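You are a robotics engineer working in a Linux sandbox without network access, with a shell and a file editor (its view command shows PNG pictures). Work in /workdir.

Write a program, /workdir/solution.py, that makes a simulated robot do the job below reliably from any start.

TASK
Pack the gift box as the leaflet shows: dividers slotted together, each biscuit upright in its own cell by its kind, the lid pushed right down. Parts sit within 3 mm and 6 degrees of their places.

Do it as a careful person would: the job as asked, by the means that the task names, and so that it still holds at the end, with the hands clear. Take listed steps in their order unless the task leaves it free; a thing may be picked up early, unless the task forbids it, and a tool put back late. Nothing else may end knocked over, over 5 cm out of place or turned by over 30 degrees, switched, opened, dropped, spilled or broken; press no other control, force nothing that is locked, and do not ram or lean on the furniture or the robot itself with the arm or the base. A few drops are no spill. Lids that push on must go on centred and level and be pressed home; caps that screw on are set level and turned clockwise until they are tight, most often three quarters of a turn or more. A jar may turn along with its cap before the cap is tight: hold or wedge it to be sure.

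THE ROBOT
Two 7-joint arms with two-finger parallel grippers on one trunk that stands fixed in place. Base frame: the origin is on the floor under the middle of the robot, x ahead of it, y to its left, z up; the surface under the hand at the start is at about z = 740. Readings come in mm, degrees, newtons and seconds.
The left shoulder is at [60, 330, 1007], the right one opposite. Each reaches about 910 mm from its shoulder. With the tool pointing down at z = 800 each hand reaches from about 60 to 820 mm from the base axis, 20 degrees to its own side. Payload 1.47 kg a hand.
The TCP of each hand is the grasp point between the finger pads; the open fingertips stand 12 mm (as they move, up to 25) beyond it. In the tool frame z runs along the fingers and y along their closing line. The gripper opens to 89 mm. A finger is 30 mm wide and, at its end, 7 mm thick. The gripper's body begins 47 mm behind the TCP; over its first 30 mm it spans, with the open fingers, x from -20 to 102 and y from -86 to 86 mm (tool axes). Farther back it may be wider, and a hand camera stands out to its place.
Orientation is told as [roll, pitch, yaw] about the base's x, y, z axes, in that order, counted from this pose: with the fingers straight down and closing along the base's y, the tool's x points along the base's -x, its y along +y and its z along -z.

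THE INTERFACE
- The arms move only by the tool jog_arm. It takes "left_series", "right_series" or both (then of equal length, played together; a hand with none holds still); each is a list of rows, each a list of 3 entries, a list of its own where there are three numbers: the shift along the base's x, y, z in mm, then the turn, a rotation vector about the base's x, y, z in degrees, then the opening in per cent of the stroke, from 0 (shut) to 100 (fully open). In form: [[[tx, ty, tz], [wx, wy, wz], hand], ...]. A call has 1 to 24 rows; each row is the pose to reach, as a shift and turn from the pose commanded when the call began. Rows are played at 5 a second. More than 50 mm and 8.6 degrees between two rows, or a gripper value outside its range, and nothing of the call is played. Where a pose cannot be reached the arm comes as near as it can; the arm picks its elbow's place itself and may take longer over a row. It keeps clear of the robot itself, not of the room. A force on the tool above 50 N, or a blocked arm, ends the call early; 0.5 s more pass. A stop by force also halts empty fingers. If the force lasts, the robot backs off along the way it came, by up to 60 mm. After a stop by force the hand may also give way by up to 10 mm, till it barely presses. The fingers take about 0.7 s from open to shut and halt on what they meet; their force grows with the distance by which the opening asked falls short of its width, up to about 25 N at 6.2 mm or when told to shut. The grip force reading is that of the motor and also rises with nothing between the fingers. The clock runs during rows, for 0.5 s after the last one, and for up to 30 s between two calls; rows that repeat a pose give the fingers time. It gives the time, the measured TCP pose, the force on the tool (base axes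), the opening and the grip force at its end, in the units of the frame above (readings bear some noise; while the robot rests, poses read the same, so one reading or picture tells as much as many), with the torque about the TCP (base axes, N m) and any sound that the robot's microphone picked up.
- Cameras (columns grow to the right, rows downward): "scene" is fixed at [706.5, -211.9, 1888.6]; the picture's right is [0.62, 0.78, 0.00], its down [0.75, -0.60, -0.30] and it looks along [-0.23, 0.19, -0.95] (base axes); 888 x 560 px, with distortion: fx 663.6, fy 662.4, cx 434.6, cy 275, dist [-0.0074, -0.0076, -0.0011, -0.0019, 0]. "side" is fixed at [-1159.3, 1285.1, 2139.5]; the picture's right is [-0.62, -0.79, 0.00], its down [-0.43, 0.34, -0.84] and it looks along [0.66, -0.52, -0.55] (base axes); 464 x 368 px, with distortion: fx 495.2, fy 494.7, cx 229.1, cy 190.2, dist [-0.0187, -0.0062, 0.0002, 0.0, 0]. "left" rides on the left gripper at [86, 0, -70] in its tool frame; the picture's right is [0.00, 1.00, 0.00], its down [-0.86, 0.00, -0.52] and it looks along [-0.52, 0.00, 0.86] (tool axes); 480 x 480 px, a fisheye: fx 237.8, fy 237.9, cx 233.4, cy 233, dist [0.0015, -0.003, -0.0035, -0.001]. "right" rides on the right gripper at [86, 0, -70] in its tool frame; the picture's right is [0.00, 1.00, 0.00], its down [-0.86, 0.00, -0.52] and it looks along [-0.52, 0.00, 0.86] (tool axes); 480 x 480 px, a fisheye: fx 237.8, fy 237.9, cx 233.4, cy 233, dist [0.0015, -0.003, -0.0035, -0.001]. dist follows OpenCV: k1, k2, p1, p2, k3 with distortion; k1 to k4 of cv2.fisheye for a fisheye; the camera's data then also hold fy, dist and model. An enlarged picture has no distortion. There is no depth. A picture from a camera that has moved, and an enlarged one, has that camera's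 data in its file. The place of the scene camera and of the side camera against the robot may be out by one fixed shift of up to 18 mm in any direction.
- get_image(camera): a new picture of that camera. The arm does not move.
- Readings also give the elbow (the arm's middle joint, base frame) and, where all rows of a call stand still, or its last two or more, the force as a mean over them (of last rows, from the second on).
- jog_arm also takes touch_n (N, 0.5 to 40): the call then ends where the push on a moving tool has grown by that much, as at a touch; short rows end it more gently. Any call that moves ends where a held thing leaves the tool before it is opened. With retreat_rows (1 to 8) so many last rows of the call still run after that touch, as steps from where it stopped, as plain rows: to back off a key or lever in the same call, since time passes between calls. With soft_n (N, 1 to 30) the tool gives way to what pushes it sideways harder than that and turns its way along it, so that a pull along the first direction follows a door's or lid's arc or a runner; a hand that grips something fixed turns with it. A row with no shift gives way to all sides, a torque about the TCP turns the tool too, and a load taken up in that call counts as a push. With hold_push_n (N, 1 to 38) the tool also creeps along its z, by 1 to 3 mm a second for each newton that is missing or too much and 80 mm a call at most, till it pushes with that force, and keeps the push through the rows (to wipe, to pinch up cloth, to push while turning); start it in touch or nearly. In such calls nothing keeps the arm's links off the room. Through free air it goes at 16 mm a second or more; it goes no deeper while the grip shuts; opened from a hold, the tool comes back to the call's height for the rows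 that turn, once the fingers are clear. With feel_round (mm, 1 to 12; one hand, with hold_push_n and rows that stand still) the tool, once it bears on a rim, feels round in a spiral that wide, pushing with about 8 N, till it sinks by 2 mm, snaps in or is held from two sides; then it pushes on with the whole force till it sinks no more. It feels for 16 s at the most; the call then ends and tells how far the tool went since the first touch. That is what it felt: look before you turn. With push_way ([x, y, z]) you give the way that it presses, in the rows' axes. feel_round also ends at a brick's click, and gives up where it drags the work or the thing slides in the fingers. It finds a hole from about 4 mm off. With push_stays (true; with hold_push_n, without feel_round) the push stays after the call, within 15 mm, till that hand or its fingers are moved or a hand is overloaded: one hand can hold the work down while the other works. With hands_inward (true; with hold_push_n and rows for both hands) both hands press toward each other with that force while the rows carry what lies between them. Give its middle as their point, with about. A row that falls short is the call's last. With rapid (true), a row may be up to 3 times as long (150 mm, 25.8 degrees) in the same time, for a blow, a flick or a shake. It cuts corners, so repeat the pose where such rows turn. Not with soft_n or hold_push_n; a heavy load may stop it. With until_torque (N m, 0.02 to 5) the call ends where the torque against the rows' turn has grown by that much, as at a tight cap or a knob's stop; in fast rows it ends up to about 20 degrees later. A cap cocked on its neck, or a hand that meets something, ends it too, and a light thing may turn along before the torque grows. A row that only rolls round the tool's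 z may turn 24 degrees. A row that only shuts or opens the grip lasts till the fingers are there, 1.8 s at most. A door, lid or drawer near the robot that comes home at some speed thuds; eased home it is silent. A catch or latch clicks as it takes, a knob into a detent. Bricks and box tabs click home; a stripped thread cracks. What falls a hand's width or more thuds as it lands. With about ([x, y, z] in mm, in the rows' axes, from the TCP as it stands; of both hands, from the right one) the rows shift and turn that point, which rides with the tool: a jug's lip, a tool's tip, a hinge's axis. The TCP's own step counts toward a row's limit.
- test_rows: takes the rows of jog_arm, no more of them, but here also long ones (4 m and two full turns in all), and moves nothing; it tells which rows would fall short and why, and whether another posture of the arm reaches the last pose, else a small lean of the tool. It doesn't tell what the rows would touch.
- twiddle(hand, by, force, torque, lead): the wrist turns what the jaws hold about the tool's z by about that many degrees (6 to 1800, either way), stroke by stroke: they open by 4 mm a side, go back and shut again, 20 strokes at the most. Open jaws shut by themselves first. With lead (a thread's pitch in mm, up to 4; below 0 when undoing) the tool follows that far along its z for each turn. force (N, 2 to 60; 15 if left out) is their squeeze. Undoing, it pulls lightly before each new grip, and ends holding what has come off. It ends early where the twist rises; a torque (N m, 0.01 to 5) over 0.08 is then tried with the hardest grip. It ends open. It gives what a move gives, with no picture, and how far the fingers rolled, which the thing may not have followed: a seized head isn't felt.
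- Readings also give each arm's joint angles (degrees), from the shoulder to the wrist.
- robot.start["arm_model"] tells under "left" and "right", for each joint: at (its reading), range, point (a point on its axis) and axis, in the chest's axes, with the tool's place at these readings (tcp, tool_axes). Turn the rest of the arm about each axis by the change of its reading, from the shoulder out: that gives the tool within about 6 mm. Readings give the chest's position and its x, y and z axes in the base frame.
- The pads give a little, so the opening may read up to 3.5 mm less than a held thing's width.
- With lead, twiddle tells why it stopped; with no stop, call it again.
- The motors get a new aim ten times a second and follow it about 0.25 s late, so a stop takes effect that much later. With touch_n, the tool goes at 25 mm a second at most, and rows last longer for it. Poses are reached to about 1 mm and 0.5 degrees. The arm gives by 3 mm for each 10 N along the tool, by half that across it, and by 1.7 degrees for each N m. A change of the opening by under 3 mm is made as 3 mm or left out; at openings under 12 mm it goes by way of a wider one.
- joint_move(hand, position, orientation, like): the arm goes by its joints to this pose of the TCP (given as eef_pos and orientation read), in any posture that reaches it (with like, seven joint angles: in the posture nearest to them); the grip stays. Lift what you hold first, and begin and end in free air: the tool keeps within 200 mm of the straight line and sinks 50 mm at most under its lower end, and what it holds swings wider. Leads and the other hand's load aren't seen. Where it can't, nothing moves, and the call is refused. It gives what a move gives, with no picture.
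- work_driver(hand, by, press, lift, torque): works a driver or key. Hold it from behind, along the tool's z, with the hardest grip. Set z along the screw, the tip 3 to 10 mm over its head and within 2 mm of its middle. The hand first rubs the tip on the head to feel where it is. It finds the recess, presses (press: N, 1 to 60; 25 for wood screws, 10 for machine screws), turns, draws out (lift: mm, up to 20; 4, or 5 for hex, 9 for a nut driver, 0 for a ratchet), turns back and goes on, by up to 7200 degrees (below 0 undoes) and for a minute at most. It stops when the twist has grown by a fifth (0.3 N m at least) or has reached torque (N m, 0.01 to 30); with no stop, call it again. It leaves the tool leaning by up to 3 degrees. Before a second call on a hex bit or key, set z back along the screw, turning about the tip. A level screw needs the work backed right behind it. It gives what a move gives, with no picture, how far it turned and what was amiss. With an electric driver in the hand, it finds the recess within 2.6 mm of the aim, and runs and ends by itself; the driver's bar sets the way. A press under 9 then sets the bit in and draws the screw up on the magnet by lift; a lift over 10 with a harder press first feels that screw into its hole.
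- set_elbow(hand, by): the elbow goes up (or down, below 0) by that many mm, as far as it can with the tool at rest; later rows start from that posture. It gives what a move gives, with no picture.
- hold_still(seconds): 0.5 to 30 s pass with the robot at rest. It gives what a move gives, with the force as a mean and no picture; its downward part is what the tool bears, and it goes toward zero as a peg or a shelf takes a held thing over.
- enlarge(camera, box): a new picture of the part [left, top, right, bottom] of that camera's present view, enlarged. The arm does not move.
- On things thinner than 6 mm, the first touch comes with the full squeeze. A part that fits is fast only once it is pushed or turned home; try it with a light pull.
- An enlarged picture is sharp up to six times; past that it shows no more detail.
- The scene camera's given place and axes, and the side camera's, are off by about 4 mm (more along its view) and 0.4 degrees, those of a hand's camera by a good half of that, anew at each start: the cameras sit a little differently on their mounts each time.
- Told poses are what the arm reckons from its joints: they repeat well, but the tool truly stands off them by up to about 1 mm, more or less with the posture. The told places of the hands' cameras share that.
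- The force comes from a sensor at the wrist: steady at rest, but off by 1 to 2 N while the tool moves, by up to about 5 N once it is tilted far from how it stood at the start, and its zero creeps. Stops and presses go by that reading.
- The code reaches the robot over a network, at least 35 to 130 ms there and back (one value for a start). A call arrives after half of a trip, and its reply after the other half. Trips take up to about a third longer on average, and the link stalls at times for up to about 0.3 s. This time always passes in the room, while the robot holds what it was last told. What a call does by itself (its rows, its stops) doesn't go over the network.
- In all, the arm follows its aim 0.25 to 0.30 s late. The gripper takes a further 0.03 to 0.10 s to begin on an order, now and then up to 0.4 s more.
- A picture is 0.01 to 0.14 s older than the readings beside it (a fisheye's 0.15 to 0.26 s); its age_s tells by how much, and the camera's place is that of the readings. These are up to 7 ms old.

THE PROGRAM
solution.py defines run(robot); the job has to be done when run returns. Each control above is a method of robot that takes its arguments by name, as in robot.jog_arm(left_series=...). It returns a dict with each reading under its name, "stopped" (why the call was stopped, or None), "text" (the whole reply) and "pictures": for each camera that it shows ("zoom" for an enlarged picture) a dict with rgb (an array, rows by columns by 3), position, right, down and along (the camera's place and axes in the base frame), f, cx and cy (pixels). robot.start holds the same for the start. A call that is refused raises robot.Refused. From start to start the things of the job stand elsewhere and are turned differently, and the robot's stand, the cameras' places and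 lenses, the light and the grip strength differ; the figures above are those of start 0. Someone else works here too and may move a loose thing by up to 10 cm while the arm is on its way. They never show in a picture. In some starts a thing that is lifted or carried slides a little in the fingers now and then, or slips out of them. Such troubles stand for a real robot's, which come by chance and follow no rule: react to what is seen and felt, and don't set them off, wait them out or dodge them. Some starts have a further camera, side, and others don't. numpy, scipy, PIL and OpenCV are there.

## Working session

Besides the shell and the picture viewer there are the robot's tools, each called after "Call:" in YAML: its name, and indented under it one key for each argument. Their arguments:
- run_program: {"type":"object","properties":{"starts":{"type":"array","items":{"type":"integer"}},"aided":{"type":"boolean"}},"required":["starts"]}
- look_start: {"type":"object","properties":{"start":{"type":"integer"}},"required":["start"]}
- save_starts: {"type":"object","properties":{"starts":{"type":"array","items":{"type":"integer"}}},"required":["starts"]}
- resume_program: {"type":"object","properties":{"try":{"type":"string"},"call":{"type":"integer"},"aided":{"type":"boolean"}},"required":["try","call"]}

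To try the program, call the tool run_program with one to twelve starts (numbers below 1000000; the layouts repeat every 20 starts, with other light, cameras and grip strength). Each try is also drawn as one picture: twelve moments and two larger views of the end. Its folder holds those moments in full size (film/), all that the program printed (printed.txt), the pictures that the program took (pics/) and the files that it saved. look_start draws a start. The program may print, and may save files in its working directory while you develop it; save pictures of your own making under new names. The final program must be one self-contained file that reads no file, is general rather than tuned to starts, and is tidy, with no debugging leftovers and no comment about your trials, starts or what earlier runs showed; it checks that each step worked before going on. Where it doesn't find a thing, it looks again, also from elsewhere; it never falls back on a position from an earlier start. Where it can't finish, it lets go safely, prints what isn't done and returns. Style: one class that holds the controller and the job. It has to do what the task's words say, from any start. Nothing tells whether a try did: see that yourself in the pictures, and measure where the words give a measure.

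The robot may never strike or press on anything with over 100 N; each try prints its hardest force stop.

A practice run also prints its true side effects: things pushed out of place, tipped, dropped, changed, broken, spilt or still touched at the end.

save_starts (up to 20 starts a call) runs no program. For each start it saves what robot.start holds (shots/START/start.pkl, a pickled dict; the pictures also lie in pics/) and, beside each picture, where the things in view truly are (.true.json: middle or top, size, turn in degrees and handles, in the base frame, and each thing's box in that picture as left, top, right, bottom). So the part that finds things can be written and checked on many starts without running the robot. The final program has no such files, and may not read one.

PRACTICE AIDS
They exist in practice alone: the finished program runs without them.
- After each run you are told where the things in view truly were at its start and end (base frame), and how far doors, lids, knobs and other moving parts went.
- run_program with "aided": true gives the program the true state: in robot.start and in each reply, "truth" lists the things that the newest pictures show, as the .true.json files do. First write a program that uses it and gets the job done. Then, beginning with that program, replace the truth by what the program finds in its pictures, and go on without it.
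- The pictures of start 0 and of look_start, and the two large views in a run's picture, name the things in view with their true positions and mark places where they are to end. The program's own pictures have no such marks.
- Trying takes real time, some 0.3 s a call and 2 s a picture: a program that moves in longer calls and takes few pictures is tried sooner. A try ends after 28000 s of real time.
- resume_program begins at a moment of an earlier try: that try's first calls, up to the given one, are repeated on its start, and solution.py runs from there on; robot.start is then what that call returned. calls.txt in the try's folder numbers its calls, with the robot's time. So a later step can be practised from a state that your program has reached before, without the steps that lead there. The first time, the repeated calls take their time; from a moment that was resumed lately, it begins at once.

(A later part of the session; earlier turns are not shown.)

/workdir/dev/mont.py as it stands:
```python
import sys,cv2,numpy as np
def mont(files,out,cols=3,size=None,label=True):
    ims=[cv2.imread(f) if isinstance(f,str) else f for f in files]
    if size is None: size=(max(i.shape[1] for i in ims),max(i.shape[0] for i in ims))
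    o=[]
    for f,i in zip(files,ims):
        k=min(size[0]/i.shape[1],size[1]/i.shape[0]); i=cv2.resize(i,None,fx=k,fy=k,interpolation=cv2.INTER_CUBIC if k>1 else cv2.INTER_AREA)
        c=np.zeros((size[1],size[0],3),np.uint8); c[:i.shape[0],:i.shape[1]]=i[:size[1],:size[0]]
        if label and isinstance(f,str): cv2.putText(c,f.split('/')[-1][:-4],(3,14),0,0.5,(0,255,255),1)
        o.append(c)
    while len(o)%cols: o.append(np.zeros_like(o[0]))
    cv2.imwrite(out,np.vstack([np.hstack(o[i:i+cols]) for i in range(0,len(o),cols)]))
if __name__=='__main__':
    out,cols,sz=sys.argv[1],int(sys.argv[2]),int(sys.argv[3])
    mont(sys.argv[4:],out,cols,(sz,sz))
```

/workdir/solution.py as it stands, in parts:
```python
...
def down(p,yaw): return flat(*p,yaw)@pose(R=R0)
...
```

View /workdir/v/m.png

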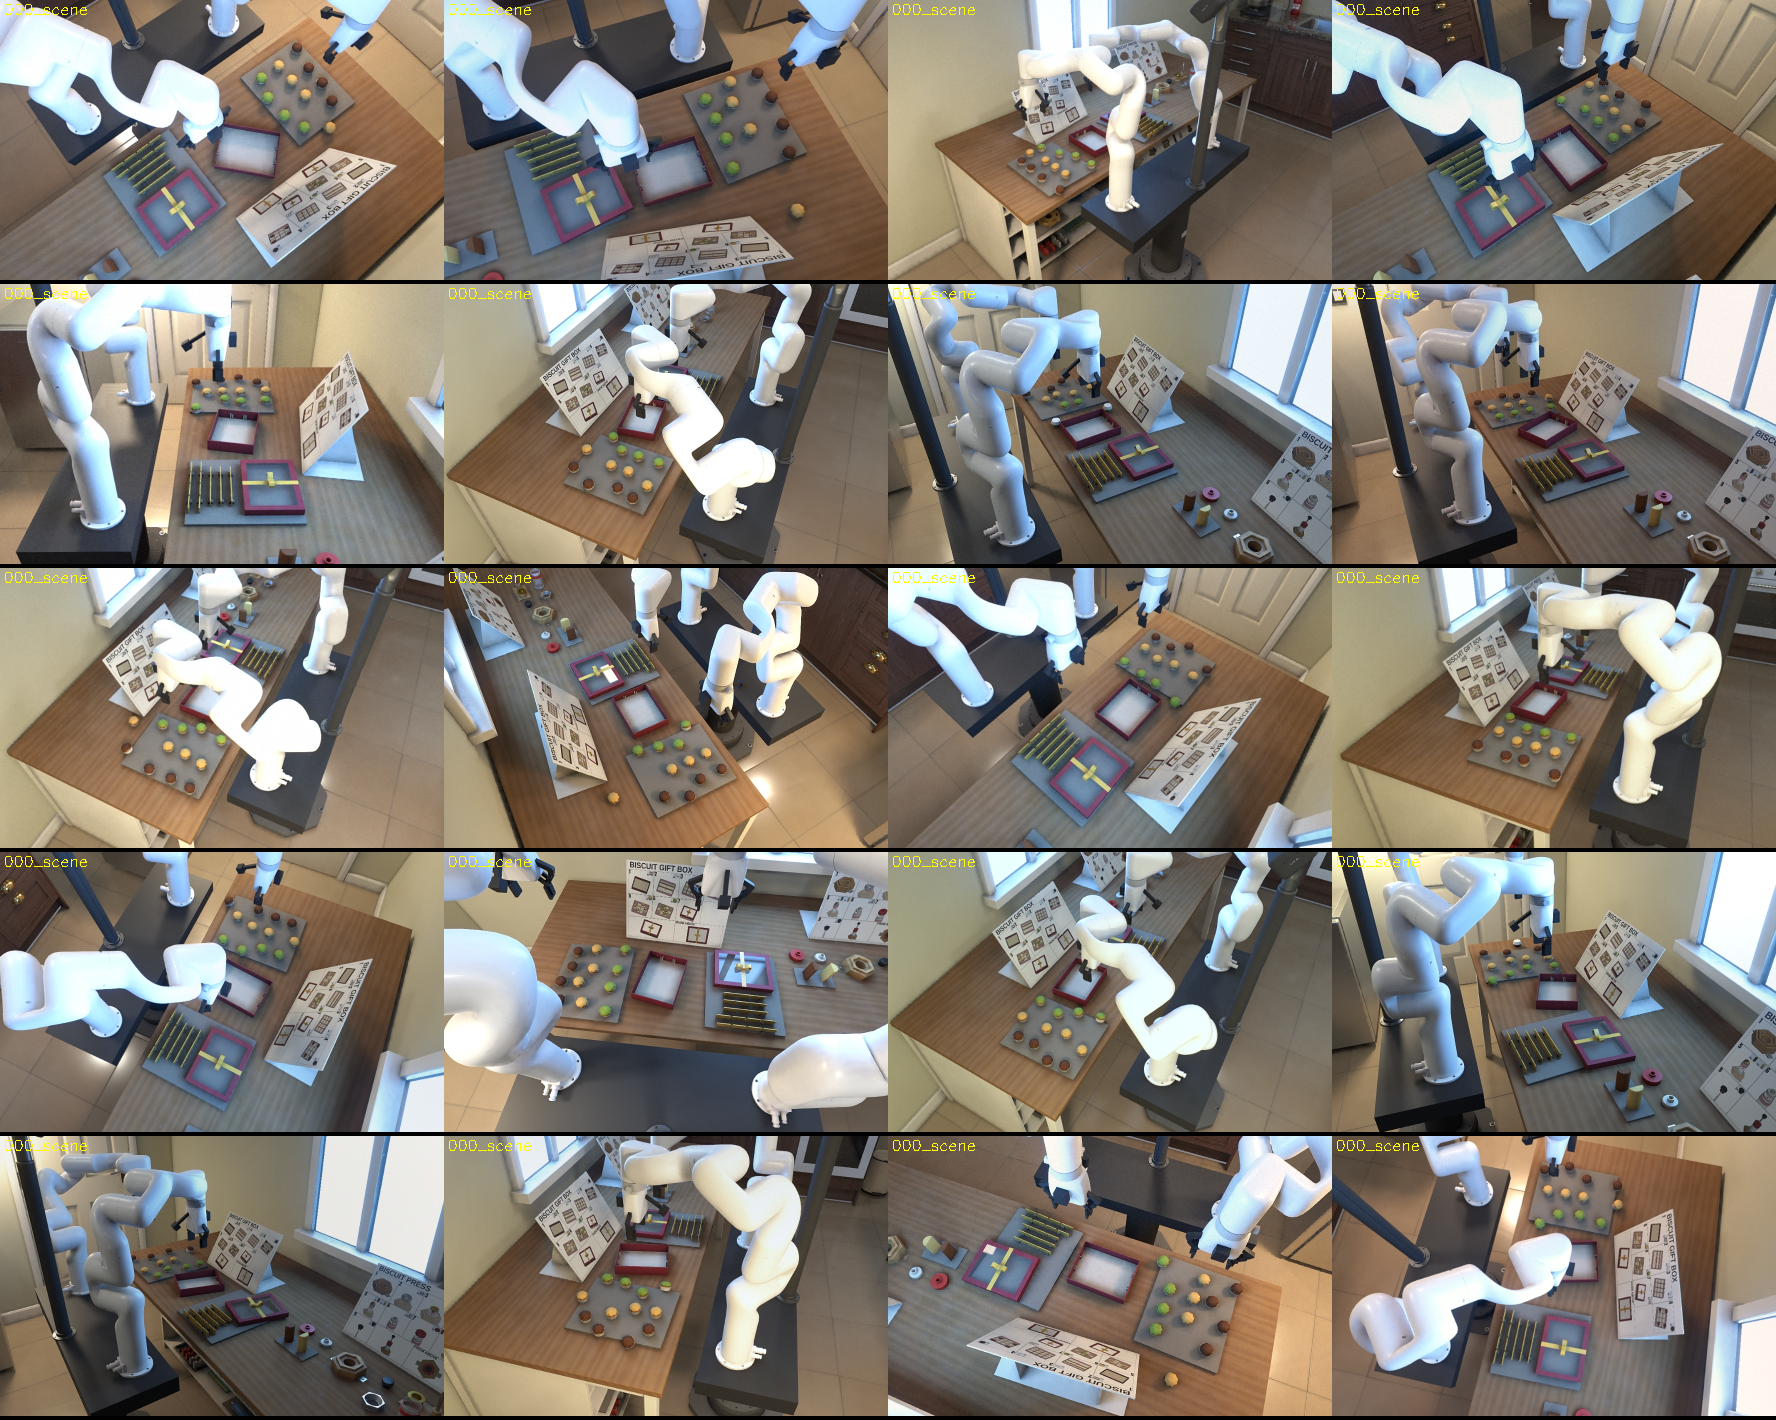

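```bash
mkdir -p /workdir/src && cd /workdir && cat > src/a_geometry.py <<'E'
"""Packs the biscuit gift box: dividers, biscuits, lid. Lengths are in mm, angles in degrees."""
from types import SimpleNamespace

import cv2
import numpy as np
from scipy.optimize import least_squares
from scipy.spatial.transform import Rotation

# The robot.
SIDE = {'left': 1, 'right': -1}
OTHER = {'left': 'right', 'right': 'left'}
STROKE = 88.8
TOOL_DOWN = np.diag([-1.0, 1.0, -1.0])
CAMERA_PLACE = (86, 0, -70)
CAMERA_AXES = np.column_stack([[0, 1, 0], [-0.8561, 0, -0.5168], [-0.5168, 0, 0.8561]])
UP = np.array([0.0, 0.0, 1.0])

# The work.
TABLE = 740.0
TRAY = TABLE + 10
BOX = np.array([106.0, 80.5, 42.0])  # half length, half width, height
WALL = 3.0
FLOOR = TABLE + 4
RIM = TABLE + BOX[2]
LID = np.array([110.3, 84.8, 23.0])
WINDOW = np.array([93.15, 67.65])
DIVIDER_HEIGHT = 24.0
DIVIDER_THICKNESS = 3.0
LONG, SHORT = 204.0, 153.0

# The leaflet, in its order and in the box's frame. Dividers: length, x, y, turn.
DIVIDERS = [(LONG, 0, 25.5, 0), (LONG, 0, -25.5, 0),
            (SHORT, 0, 0, 90), (SHORT, 51, 0, 90), (SHORT, -51, 0, 90)]
CELLS = {'chocolate': [(76.5, 51), (76.5, -51), (-76.5, 51), (-76.5, -51)],
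         'vanilla': [(76.5, 0), (-76.5, 0), (25.5, 51), (-25.5, -51)],
         'pistachio': [(-25.5, 51), (25.5, -51), (25.5, 0), (-25.5, 0)]}


# ---------------------------------------------------------------- geometry

def pose(place=(0, 0, 0), axes=np.eye(3)):
    result = np.eye(4)
    result[:3, :3], result[:3, 3] = axes, place
    return result


def twist(x=0, y=0, z=0, about_x=0, about_y=0, about_z=0):
    """A shift and a turn (rotation vector) as a pose."""
    return pose((x, y, z), Rotation.from_rotvec([about_x, about_y, about_z], degrees=True).as_matrix())


def level(x, y, z, yaw=0):
    return twist(x, y, z, 0, 0, yaw)


def downward(x, y, z, yaw):
    """The pose of a tool that points straight down."""
    return level(x, y, z, yaw) @ pose(axes=TOOL_DOWN)


def inverse(frame):
    return pose(-frame[:3, :3].T @ frame[:3, 3], frame[:3, :3].T)


def apply(frame, points):
    return np.asarray(points, float) @ frame[:3, :3].T + frame[:3, 3]


def raised(frame, by):
    return level(0, 0, by) @ frame


def unit(vectors):
    vectors = np.asarray(vectors, float)
    return vectors / (np.linalg.norm(vectors, axis=-1, keepdims=True) + 1e-12)


def wrap(angle, period=360):
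    return (angle + period / 2) % period - period / 2


def heading(frame):
    """The yaw of a frame, told by its y axis."""
    return np.degrees(np.arctan2(-frame[0, 1], frame[1, 1]))


def turn_between(start, end):
    return Rotation.from_matrix(end[:3, :3] @ start[:3, :3].T).as_rotvec(degrees=True)


def angle_between(a, b):
    return np.degrees(np.arccos(np.clip(unit(a) @ unit(b), -1, 1)))


def apart(a, b):
    """The distance between two points, seen from above."""
    return np.hypot(a[0] - b[0], a[1] - b[1])


def azimuth(hand, place):
    return np.degrees(np.arctan2(place[1] - 330 * SIDE[hand], place[0] - 60))


def wrist_angle(hand, place, yaw):
    """The last joint's angle when the tool points down and the elbow is up."""
    return wrap(SIDE[hand] * (180 + yaw - azimuth(hand, place)))


def looking(eye, at, yaw):
    """The tool pose that puts the hand's camera at eye and aims it at a point."""
    along = unit(np.subtract(at, eye))
    right = level(0, 0, 0, yaw)[:3, 1]
    right = unit(right - along * (right @ along))
    camera = pose(eye, np.column_stack([right, np.cross(along, right), along]))
    return camera @ inverse(pose(CAMERA_PLACE, CAMERA_AXES))
E
cat > dev/collect_tail.py <<'E'


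import pickle
class Packer:
    def __init__(self, robot):
        self.robot = robot
        self.now = robot.start
        self.opening = {hand: STROKE for hand in SIDE}

    def tool(self, hand):
        turn = Rotation.from_euler('xyz', self.now[hand + '_orientation'], degrees=True)
        return pose(self.now[hand + '_eef_pos'], turn.as_matrix() @ TOOL_DOWN)

    def play(self, hand, poses, **options):
        start = self.tool(hand)
        for first in range(0, len(poses), 24):
            batch = poses[first:first + 24]
            rows = [[(p[:3, 3] - start[:3, 3]).tolist(), turn_between(start, p).tolist(),
                     100 * self.opening[hand] / STROKE] for p in batch]
            self.now = self.robot.jog_arm(**{hand + '_series': rows}, **options)
            if self.now['stopped']:
                print('STOP', self.now['stopped'][:150])
                return False
            start = batch[-1]
        return True

    def move(self, hand, goal, step=45, **options):
        start = self.tool(hand)
        wrist = wrist_angle(hand, goal[:3, 3], heading(goal)) - self.now[hand + '_joint angles'][6]
        swing = azimuth(hand, goal[:3, 3]) - azimuth(hand, start[:3, 3]) + SIDE[hand] * wrist
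        spin = swing + wrap(heading(goal) - heading(start) - swing)
        spun = level(0, 0, 0, spin) @ start
        lean = spun[:3, :3].T @ turn_between(spun, goal)
        shift = goal[:3, 3] - start[:3, 3]
        count = int(max(np.linalg.norm(shift) / step, (abs(spin) + np.linalg.norm(lean)) / 8.3)) + 1
        poses = [pose(start[:3, 3] + shift * s, (level(0, 0, 0, spin * s) @ start @ twist(0, 0, 0, *lean * s))[:3, :3])
                 for s in np.arange(1, count + 1) / count]
        ok = self.play(hand, poses + poses[-1:], **options)
        e = np.linalg.norm(self.tool(hand)[:3, 3] - goal[:3, 3])
        if e > 3: print('MISS', hand, round(e), goal[:3, 3].round(), round(heading(goal)), self.now[hand + '_joint angles'])
        return ok

    def straighten(self, hand):
        side = SIDE[hand]
        for x, y, z, yaw in [(400, 350, 1020, 90), (450, 330, 1050, 60), (400, 400, 1050, 130)]:
            place = [x, y * side, z]
            like = [-side * azimuth(hand, place), -20, 0, 125, 0, 75, wrist_angle(hand, place, yaw * side)]
            try:
                t = self.now['time']
                self.now = self.robot.joint_move(hand=hand, position=place, orientation=[0, 0, yaw * side], like=like)
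                print('jm', hand, round(self.now['time'] - t), self.now[hand + '_joint angles'], self.now['stopped'])
                return
            except self.robot.Refused as e:
                print('refused', hand, str(e)[:100])

    def snap(self, hand, name):
        r = self.robot.get_image(camera=hand)
        pickle.dump(dict(pic=r['pictures'][hand], truth=r['truth'], now={k: v for k, v in self.now.items() if k.startswith(hand)}, hand=hand), open(name + '.pkl', 'wb'))
        return r['truth']


def run(robot):
    p = Packer(robot)
    truth = robot.start['truth']
    box = [t for t in truth if t['name'] == 'gift box'][0]['centre']
    p.straighten('right'); p.straighten('left')
    p.move('right', looking((430, -200, 1090), (430, -200, 740), -90)); truth = p.snap('right', 'R1')
    p.move('right', looking((480, 0, 1090), (480, 0, 740), -90)); p.snap('right', 'R2')
    d = [t for t in truth if 'divider' in t['name']]
    for i in (0, -1):
        t = sorted(d, key=lambda t: t['centre'][0])[i]
        p.move('right', downward(*t['centre'][:2], 850, wrap(t['yaw'] + 90, 180) - 90)); p.snap('right', f'D{i}')
    q = np.array(t['centre']) + [125, 0, 0]
    p.move('right', downward(q[0], q[1], 900, -90)); p.snap('right', 'K0')
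    p.move('right', downward(q[0], q[1], 850, -90)); p.snap('right', 'K1')
    p.move('right', downward(350, -400, 1000, -90))
    p.move('left', looking((470, 260, 1090), (470, 260, 740), 90)); a = p.snap('left', 'L1')
    p.move('left', looking((560, 380, 1060), (560, 380, 740), 60)); b = p.snap('left', 'L2')
    bis = {tuple(t['centre']): t for t in a + b if 'bisc' in t['name']}
    bis = list(bis.values()); print(len(bis))
    bis.sort(key=lambda t: -(t['tilt'] + 0.5 * (t['centre'][2] < 760) + 0.4 * ((t['centre'][0] * 7 + t['centre'][1] * 3) % 10) / 10))
    for i, t in enumerate(bis[:3]):
        x, y, z = t['centre']; print(t['name'][:4], t['centre'], t['tilt'])
        p.move('left', downward(x, y, 900, 70))
        p.opening['left'] = 60
        p.move('left', downward(x, y, 835, 70) @ twist(-86)); p.snap('left', f'B{i}a')
        p.move('left', downward(x, y, 835, 70)); p.snap('left', f'B{i}b')
        p.move('left', downward(x, y, 835, 160)); p.snap('left', f'B{i}c')
    p.move('left', downward(450, 350, 1000, 90))
E
cat src/a_geometry.py dev/collect_tail.py > solution.py
```

```text
(no output)
```

Call:
run_program:
  starts: [26,35,22]
  aided: true

```text
start 26: the program ran to its end; ended at 52 s after 41 calls; force stops 0; side effects: none; picture: runs/010_start26/film.png
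truly, at the start (base frame, mm): gift box middle [503.0, 29.0, 761.0], turned -178.0 degrees; long divider middle [353.0, -212.0, 762.0], turned -92.0 degrees; long divider middle [384.0, -213.0, 762.0], turned -92.0 degrees; short divider middle [415.0, -214.0, 762.0], turned -92.0 degrees; short divider middle [446.0, -215.0, 762.0], turned -92.0 degrees; short divider middle [477.0, -216.0, 762.0], turned -92.0 degrees; chocolate sandwich biscuit middle [349.0, 418.0, 766.0], turned -82.0 degrees; vanilla sandwich biscuit middle [417.0, 322.0, 766.0], turned 85.0 degrees; pistachio sandwich biscuit middle [392.0, 140.0, 756.0], turned -139.0 degrees; chocolate sandwich biscuit middle [474.0, 406.0, 766.0], turned -76.0 degrees; vanilla sandwich biscuit middle [477.0, 340.0, 766.0], turned -178.0 degrees; pistachio sandwich biscuit middle [476.0, 239.0, 766.0], turned -117.0 degrees; pistachio sandwich biscuit middle [543.0, 232.0, 766.0], turned -99.0 degrees; vanilla sandwich biscuit middle [556.0, 314.0, 766.0], turned 48.0 degrees; chocolate sandwich biscuit middle [547.0, 451.0, 766.0], turned -173.0 degrees; pistachio sandwich biscuit middle [647.0, 138.0, 756.0], turned 68.0 degrees
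truly, at the end (base frame, mm): gift box middle [503.0, 29.0, 761.0], turned -178.0 degrees; long divider middle [353.0, -212.0, 762.0], turned -92.0 degrees; long divider middle [384.0, -213.0, 762.0], turned -92.0 degrees; short divider middle [415.0, -214.0, 762.0], turned -92.0 degrees; short divider middle [446.0, -215.0, 762.0], turned -92.0 degrees; short divider middle [477.0, -216.0, 762.0], turned -92.0 degrees; chocolate sandwich biscuit middle [349.0, 418.0, 766.0], turned -82.0 degrees; vanilla sandwich biscuit middle [417.0, 322.0, 766.0], turned 85.0 degrees; pistachio sandwich biscuit middle [392.0, 140.0, 756.0], turned -139.0 degrees; chocolate sandwich biscuit middle [474.0, 406.0, 766.0], turned -76.0 degrees; vanilla sandwich biscuit middle [477.0, 340.0, 766.0], turned -178.0 degrees; pistachio sandwich biscuit middle [476.0, 239.0, 766.0], turned -117.0 degrees; pistachio sandwich biscuit middle [543.0, 232.0, 766.0], turned -99.0 degrees; vanilla sandwich biscuit middle [556.0, 314.0, 766.0], turned 48.0 degrees; chocolate sandwich biscuit middle [547.0, 451.0, 766.0], turned -173.0 degrees; pistachio sandwich biscuit middle [647.0, 138.0, 756.0], turned 68.0 degrees
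jm right 2 [3.2, -26.9, -5.7, 133.6, -2.4, 73.3, -91.2] None
jm left 2 [2.0, -26.8, -4.6, 133.6, -2.1, 73.2, -91.4] None
10
pist [392.0, 140.0, 756.0] 180
pist [647.0, 138.0, 756.0] 180
vani [477.0, 340.0, 766.0] 0

start 35: the program ran to its end; ended at 50 s after 41 calls; force stops 0; side effects: none; picture: runs/010_start35/film.png
truly, at the start (base frame, mm): gift box middle [537.0, -21.0, 761.0], turned -110.0 degrees; long divider middle [290.0, -335.0, 762.0], turned -85.0 degrees; long divider middle [321.0, -332.0, 762.0], turned -85.0 degrees; short divider middle [352.0, -329.0, 762.0], turned -85.0 degrees; short divider middle [383.0, -327.0, 762.0], turned -85.0 degrees; short divider middle [414.0, -324.0, 762.0], turned -85.0 degrees; chocolate sandwich biscuit middle [304.0, 401.0, 766.0], turned -111.0 degrees; vanilla sandwich biscuit middle [319.0, 255.0, 766.0], turned -26.0 degrees; pistachio sandwich biscuit middle [298.0, 137.0, 761.0], turned -19.0 degrees; chocolate sandwich biscuit middle [413.0, 373.0, 766.0], turned 157.0 degrees; vanilla sandwich biscuit middle [410.0, 288.0, 766.0], turned -180.0 degrees; pistachio sandwich biscuit middle [381.0, 164.0, 766.0], turned -50.0 degrees; pistachio sandwich biscuit middle [467.0, 195.0, 766.0], turned -113.0 degrees; vanilla sandwich biscuit middle [486.0, 286.0, 766.0], turned -111.0 degrees; chocolate sandwich biscuit middle [488.0, 484.0, 756.0], turned -165.0 degrees; pistachio sandwich biscuit middle [588.0, 179.0, 766.0], turned 40.0 degrees
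truly, at the end (base frame, mm): gift box middle [537.0, -21.0, 761.0], turned -110.0 degrees; long divider middle [290.0, -335.0, 762.0], turned -85.0 degrees; long divider middle [321.0, -332.0, 762.0], turned -85.0 degrees; short divider middle [352.0, -329.0, 762.0], turned -85.0 degrees; short divider middle [383.0, -327.0, 762.0], turned -85.0 degrees; short divider middle [414.0, -324.0, 762.0], turned -85.0 degrees; chocolate sandwich biscuit middle [304.0, 401.0, 766.0], turned -111.0 degrees; vanilla sandwich biscuit middle [319.0, 255.0, 766.0], turned -26.0 degrees; pistachio sandwich biscuit middle [298.0, 137.0, 761.0], turned -19.0 degrees; chocolate sandwich biscuit middle [413.0, 373.0, 766.0], turned 157.0 degrees; vanilla sandwich biscuit middle [410.0, 288.0, 766.0], turned -180.0 degrees; pistachio sandwich biscuit middle [381.0, 164.0, 766.0], turned -50.0 degrees; pistachio sandwich biscuit middle [467.0, 195.0, 766.0], turned -113.0 degrees; vanilla sandwich biscuit middle [486.0, 286.0, 766.0], turned -111.0 degrees; chocolate sandwich biscuit middle [488.0, 484.0, 756.0], turned -165.0 degrees; pistachio sandwich biscuit middle [588.0, 179.0, 766.0], turned 40.0 degrees
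jm right 2 [1.7, -26.7, -4.3, 133.5, -2.0, 73.4, -91.4] None
jm left 2 [2.2, -27.0, -4.7, 133.7, -2.1, 73.3, -91.4] None
10
choc [488.0, 484.0, 756.0] 180
pist [298.0, 137.0, 761.0] 23
pist [381.0, 164.0, 766.0] 0

start 22: the program ran to its end; ended at 50 s after 41 calls; force stops 0; side effects: none; picture: runs/010_start22/film.png
truly, at the start (base frame, mm): gift box middle [475.0, 91.0, 761.0], turned 177.0 degrees; long divider middle [299.0, -234.0, 762.0], turned -86.0 degrees; long divider middle [330.0, -232.0, 762.0], turned -86.0 degrees; short divider middle [361.0, -230.0, 762.0], turned -86.0 degrees; short divider middle [392.0, -228.0, 762.0], turned -86.0 degrees; short divider middle [423.0, -226.0, 762.0], turned -86.0 degrees; chocolate sandwich biscuit middle [285.0, 474.0, 762.0], turned -82.0 degrees; vanilla sandwich biscuit middle [350.0, 385.0, 766.0], turned 112.0 degrees; pistachio sandwich biscuit middle [323.0, 249.0, 766.0], turned -153.0 degrees; chocolate sandwich biscuit middle [407.0, 477.0, 766.0], turned -62.0 degrees; vanilla sandwich biscuit middle [426.0, 384.0, 766.0], turned -179.0 degrees; pistachio sandwich biscuit middle [427.0, 256.0, 766.0], turned 151.0 degrees; pistachio sandwich biscuit middle [501.0, 298.0, 766.0], turned -133.0 degrees; vanilla sandwich biscuit middle [502.0, 383.0, 766.0], turned -110.0 degrees; chocolate sandwich biscuit middle [503.0, 468.0, 766.0], turned -87.0 degrees; pistachio sandwich biscuit middle [609.0, 328.0, 766.0], turned -90.0 degrees
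truly, at the end (base frame, mm): gift box middle [475.0, 91.0, 761.0], turned 177.0 degrees; long divider middle [299.0, -234.0, 762.0], turned -86.0 degrees; long divider middle [330.0, -232.0, 762.0], turned -86.0 degrees; short divider middle [361.0, -230.0, 762.0], turned -86.0 degrees; short divider middle [392.0, -228.0, 762.0], turned -86.0 degrees; short divider middle [423.0, -226.0, 762.0], turned -86.0 degrees; chocolate sandwich biscuit middle [285.0, 474.0, 762.0], turned -82.0 degrees; vanilla sandwich biscuit middle [350.0, 385.0, 766.0], turned 112.0 degrees; pistachio sandwich biscuit middle [323.0, 249.0, 766.0], turned -153.0 degrees; chocolate sandwich biscuit middle [407.0, 477.0, 766.0], turned -62.0 degrees; vanilla sandwich biscuit middle [426.0, 384.0, 766.0], turned -179.0 degrees; pistachio sandwich biscuit middle [427.0, 256.0, 766.0], turned 151.0 degrees; pistachio sandwich biscuit middle [501.0, 298.0, 766.0], turned -133.0 degrees; vanilla sandwich biscuit middle [502.0, 383.0, 766.0], turned -110.0 degrees; chocolate sandwich biscuit middle [503.0, 468.0, 766.0], turned -87.0 degrees; pistachio sandwich biscuit middle [609.0, 328.0, 766.0], turned -90.0 degrees
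jm right 2 [1.8, -27.0, -4.6, 133.8, -1.8, 73.1, -91.8] None
jm left 2 [1.8, -26.9, -4.2, 133.7, -2.0, 73.2, -91.3] None
10
choc [285.0, 474.0, 762.0] 29
pist [323.0, 249.0, 766.0] 0
pist [427.0, 256.0, 766.0] 0
```

```bash
cd /workdir; cat > dev/pk.py <<'E'
import sys,pickle,cv2,numpy as np
sys.path.insert(0,'/workdir/dev')
from mont import mont
def load(f):
    r=pickle.load(open(f,'rb')); return r['pic'] if 'pic' in r else list(r['pictures'].values())[0]
if __name__=='__main__':
    out,cols,sz=sys.argv[1],int(sys.argv[2]),int(sys.argv[3])
    mont([load(f+'.pkl')['rgb'][:,:,::-1].copy() for f in sys.argv[4:]],out,cols,(sz,sz))
E
cd runs/010_start26; python3 ../../dev/pk.py ../../v/m.png 4 420 R1 R2 D0 D-1 K0 K1 L1 L2 B0a B0b B0c B1b ../010_start35/{L1,B1a,B1b,B1c}
```

```text
(no output)
```

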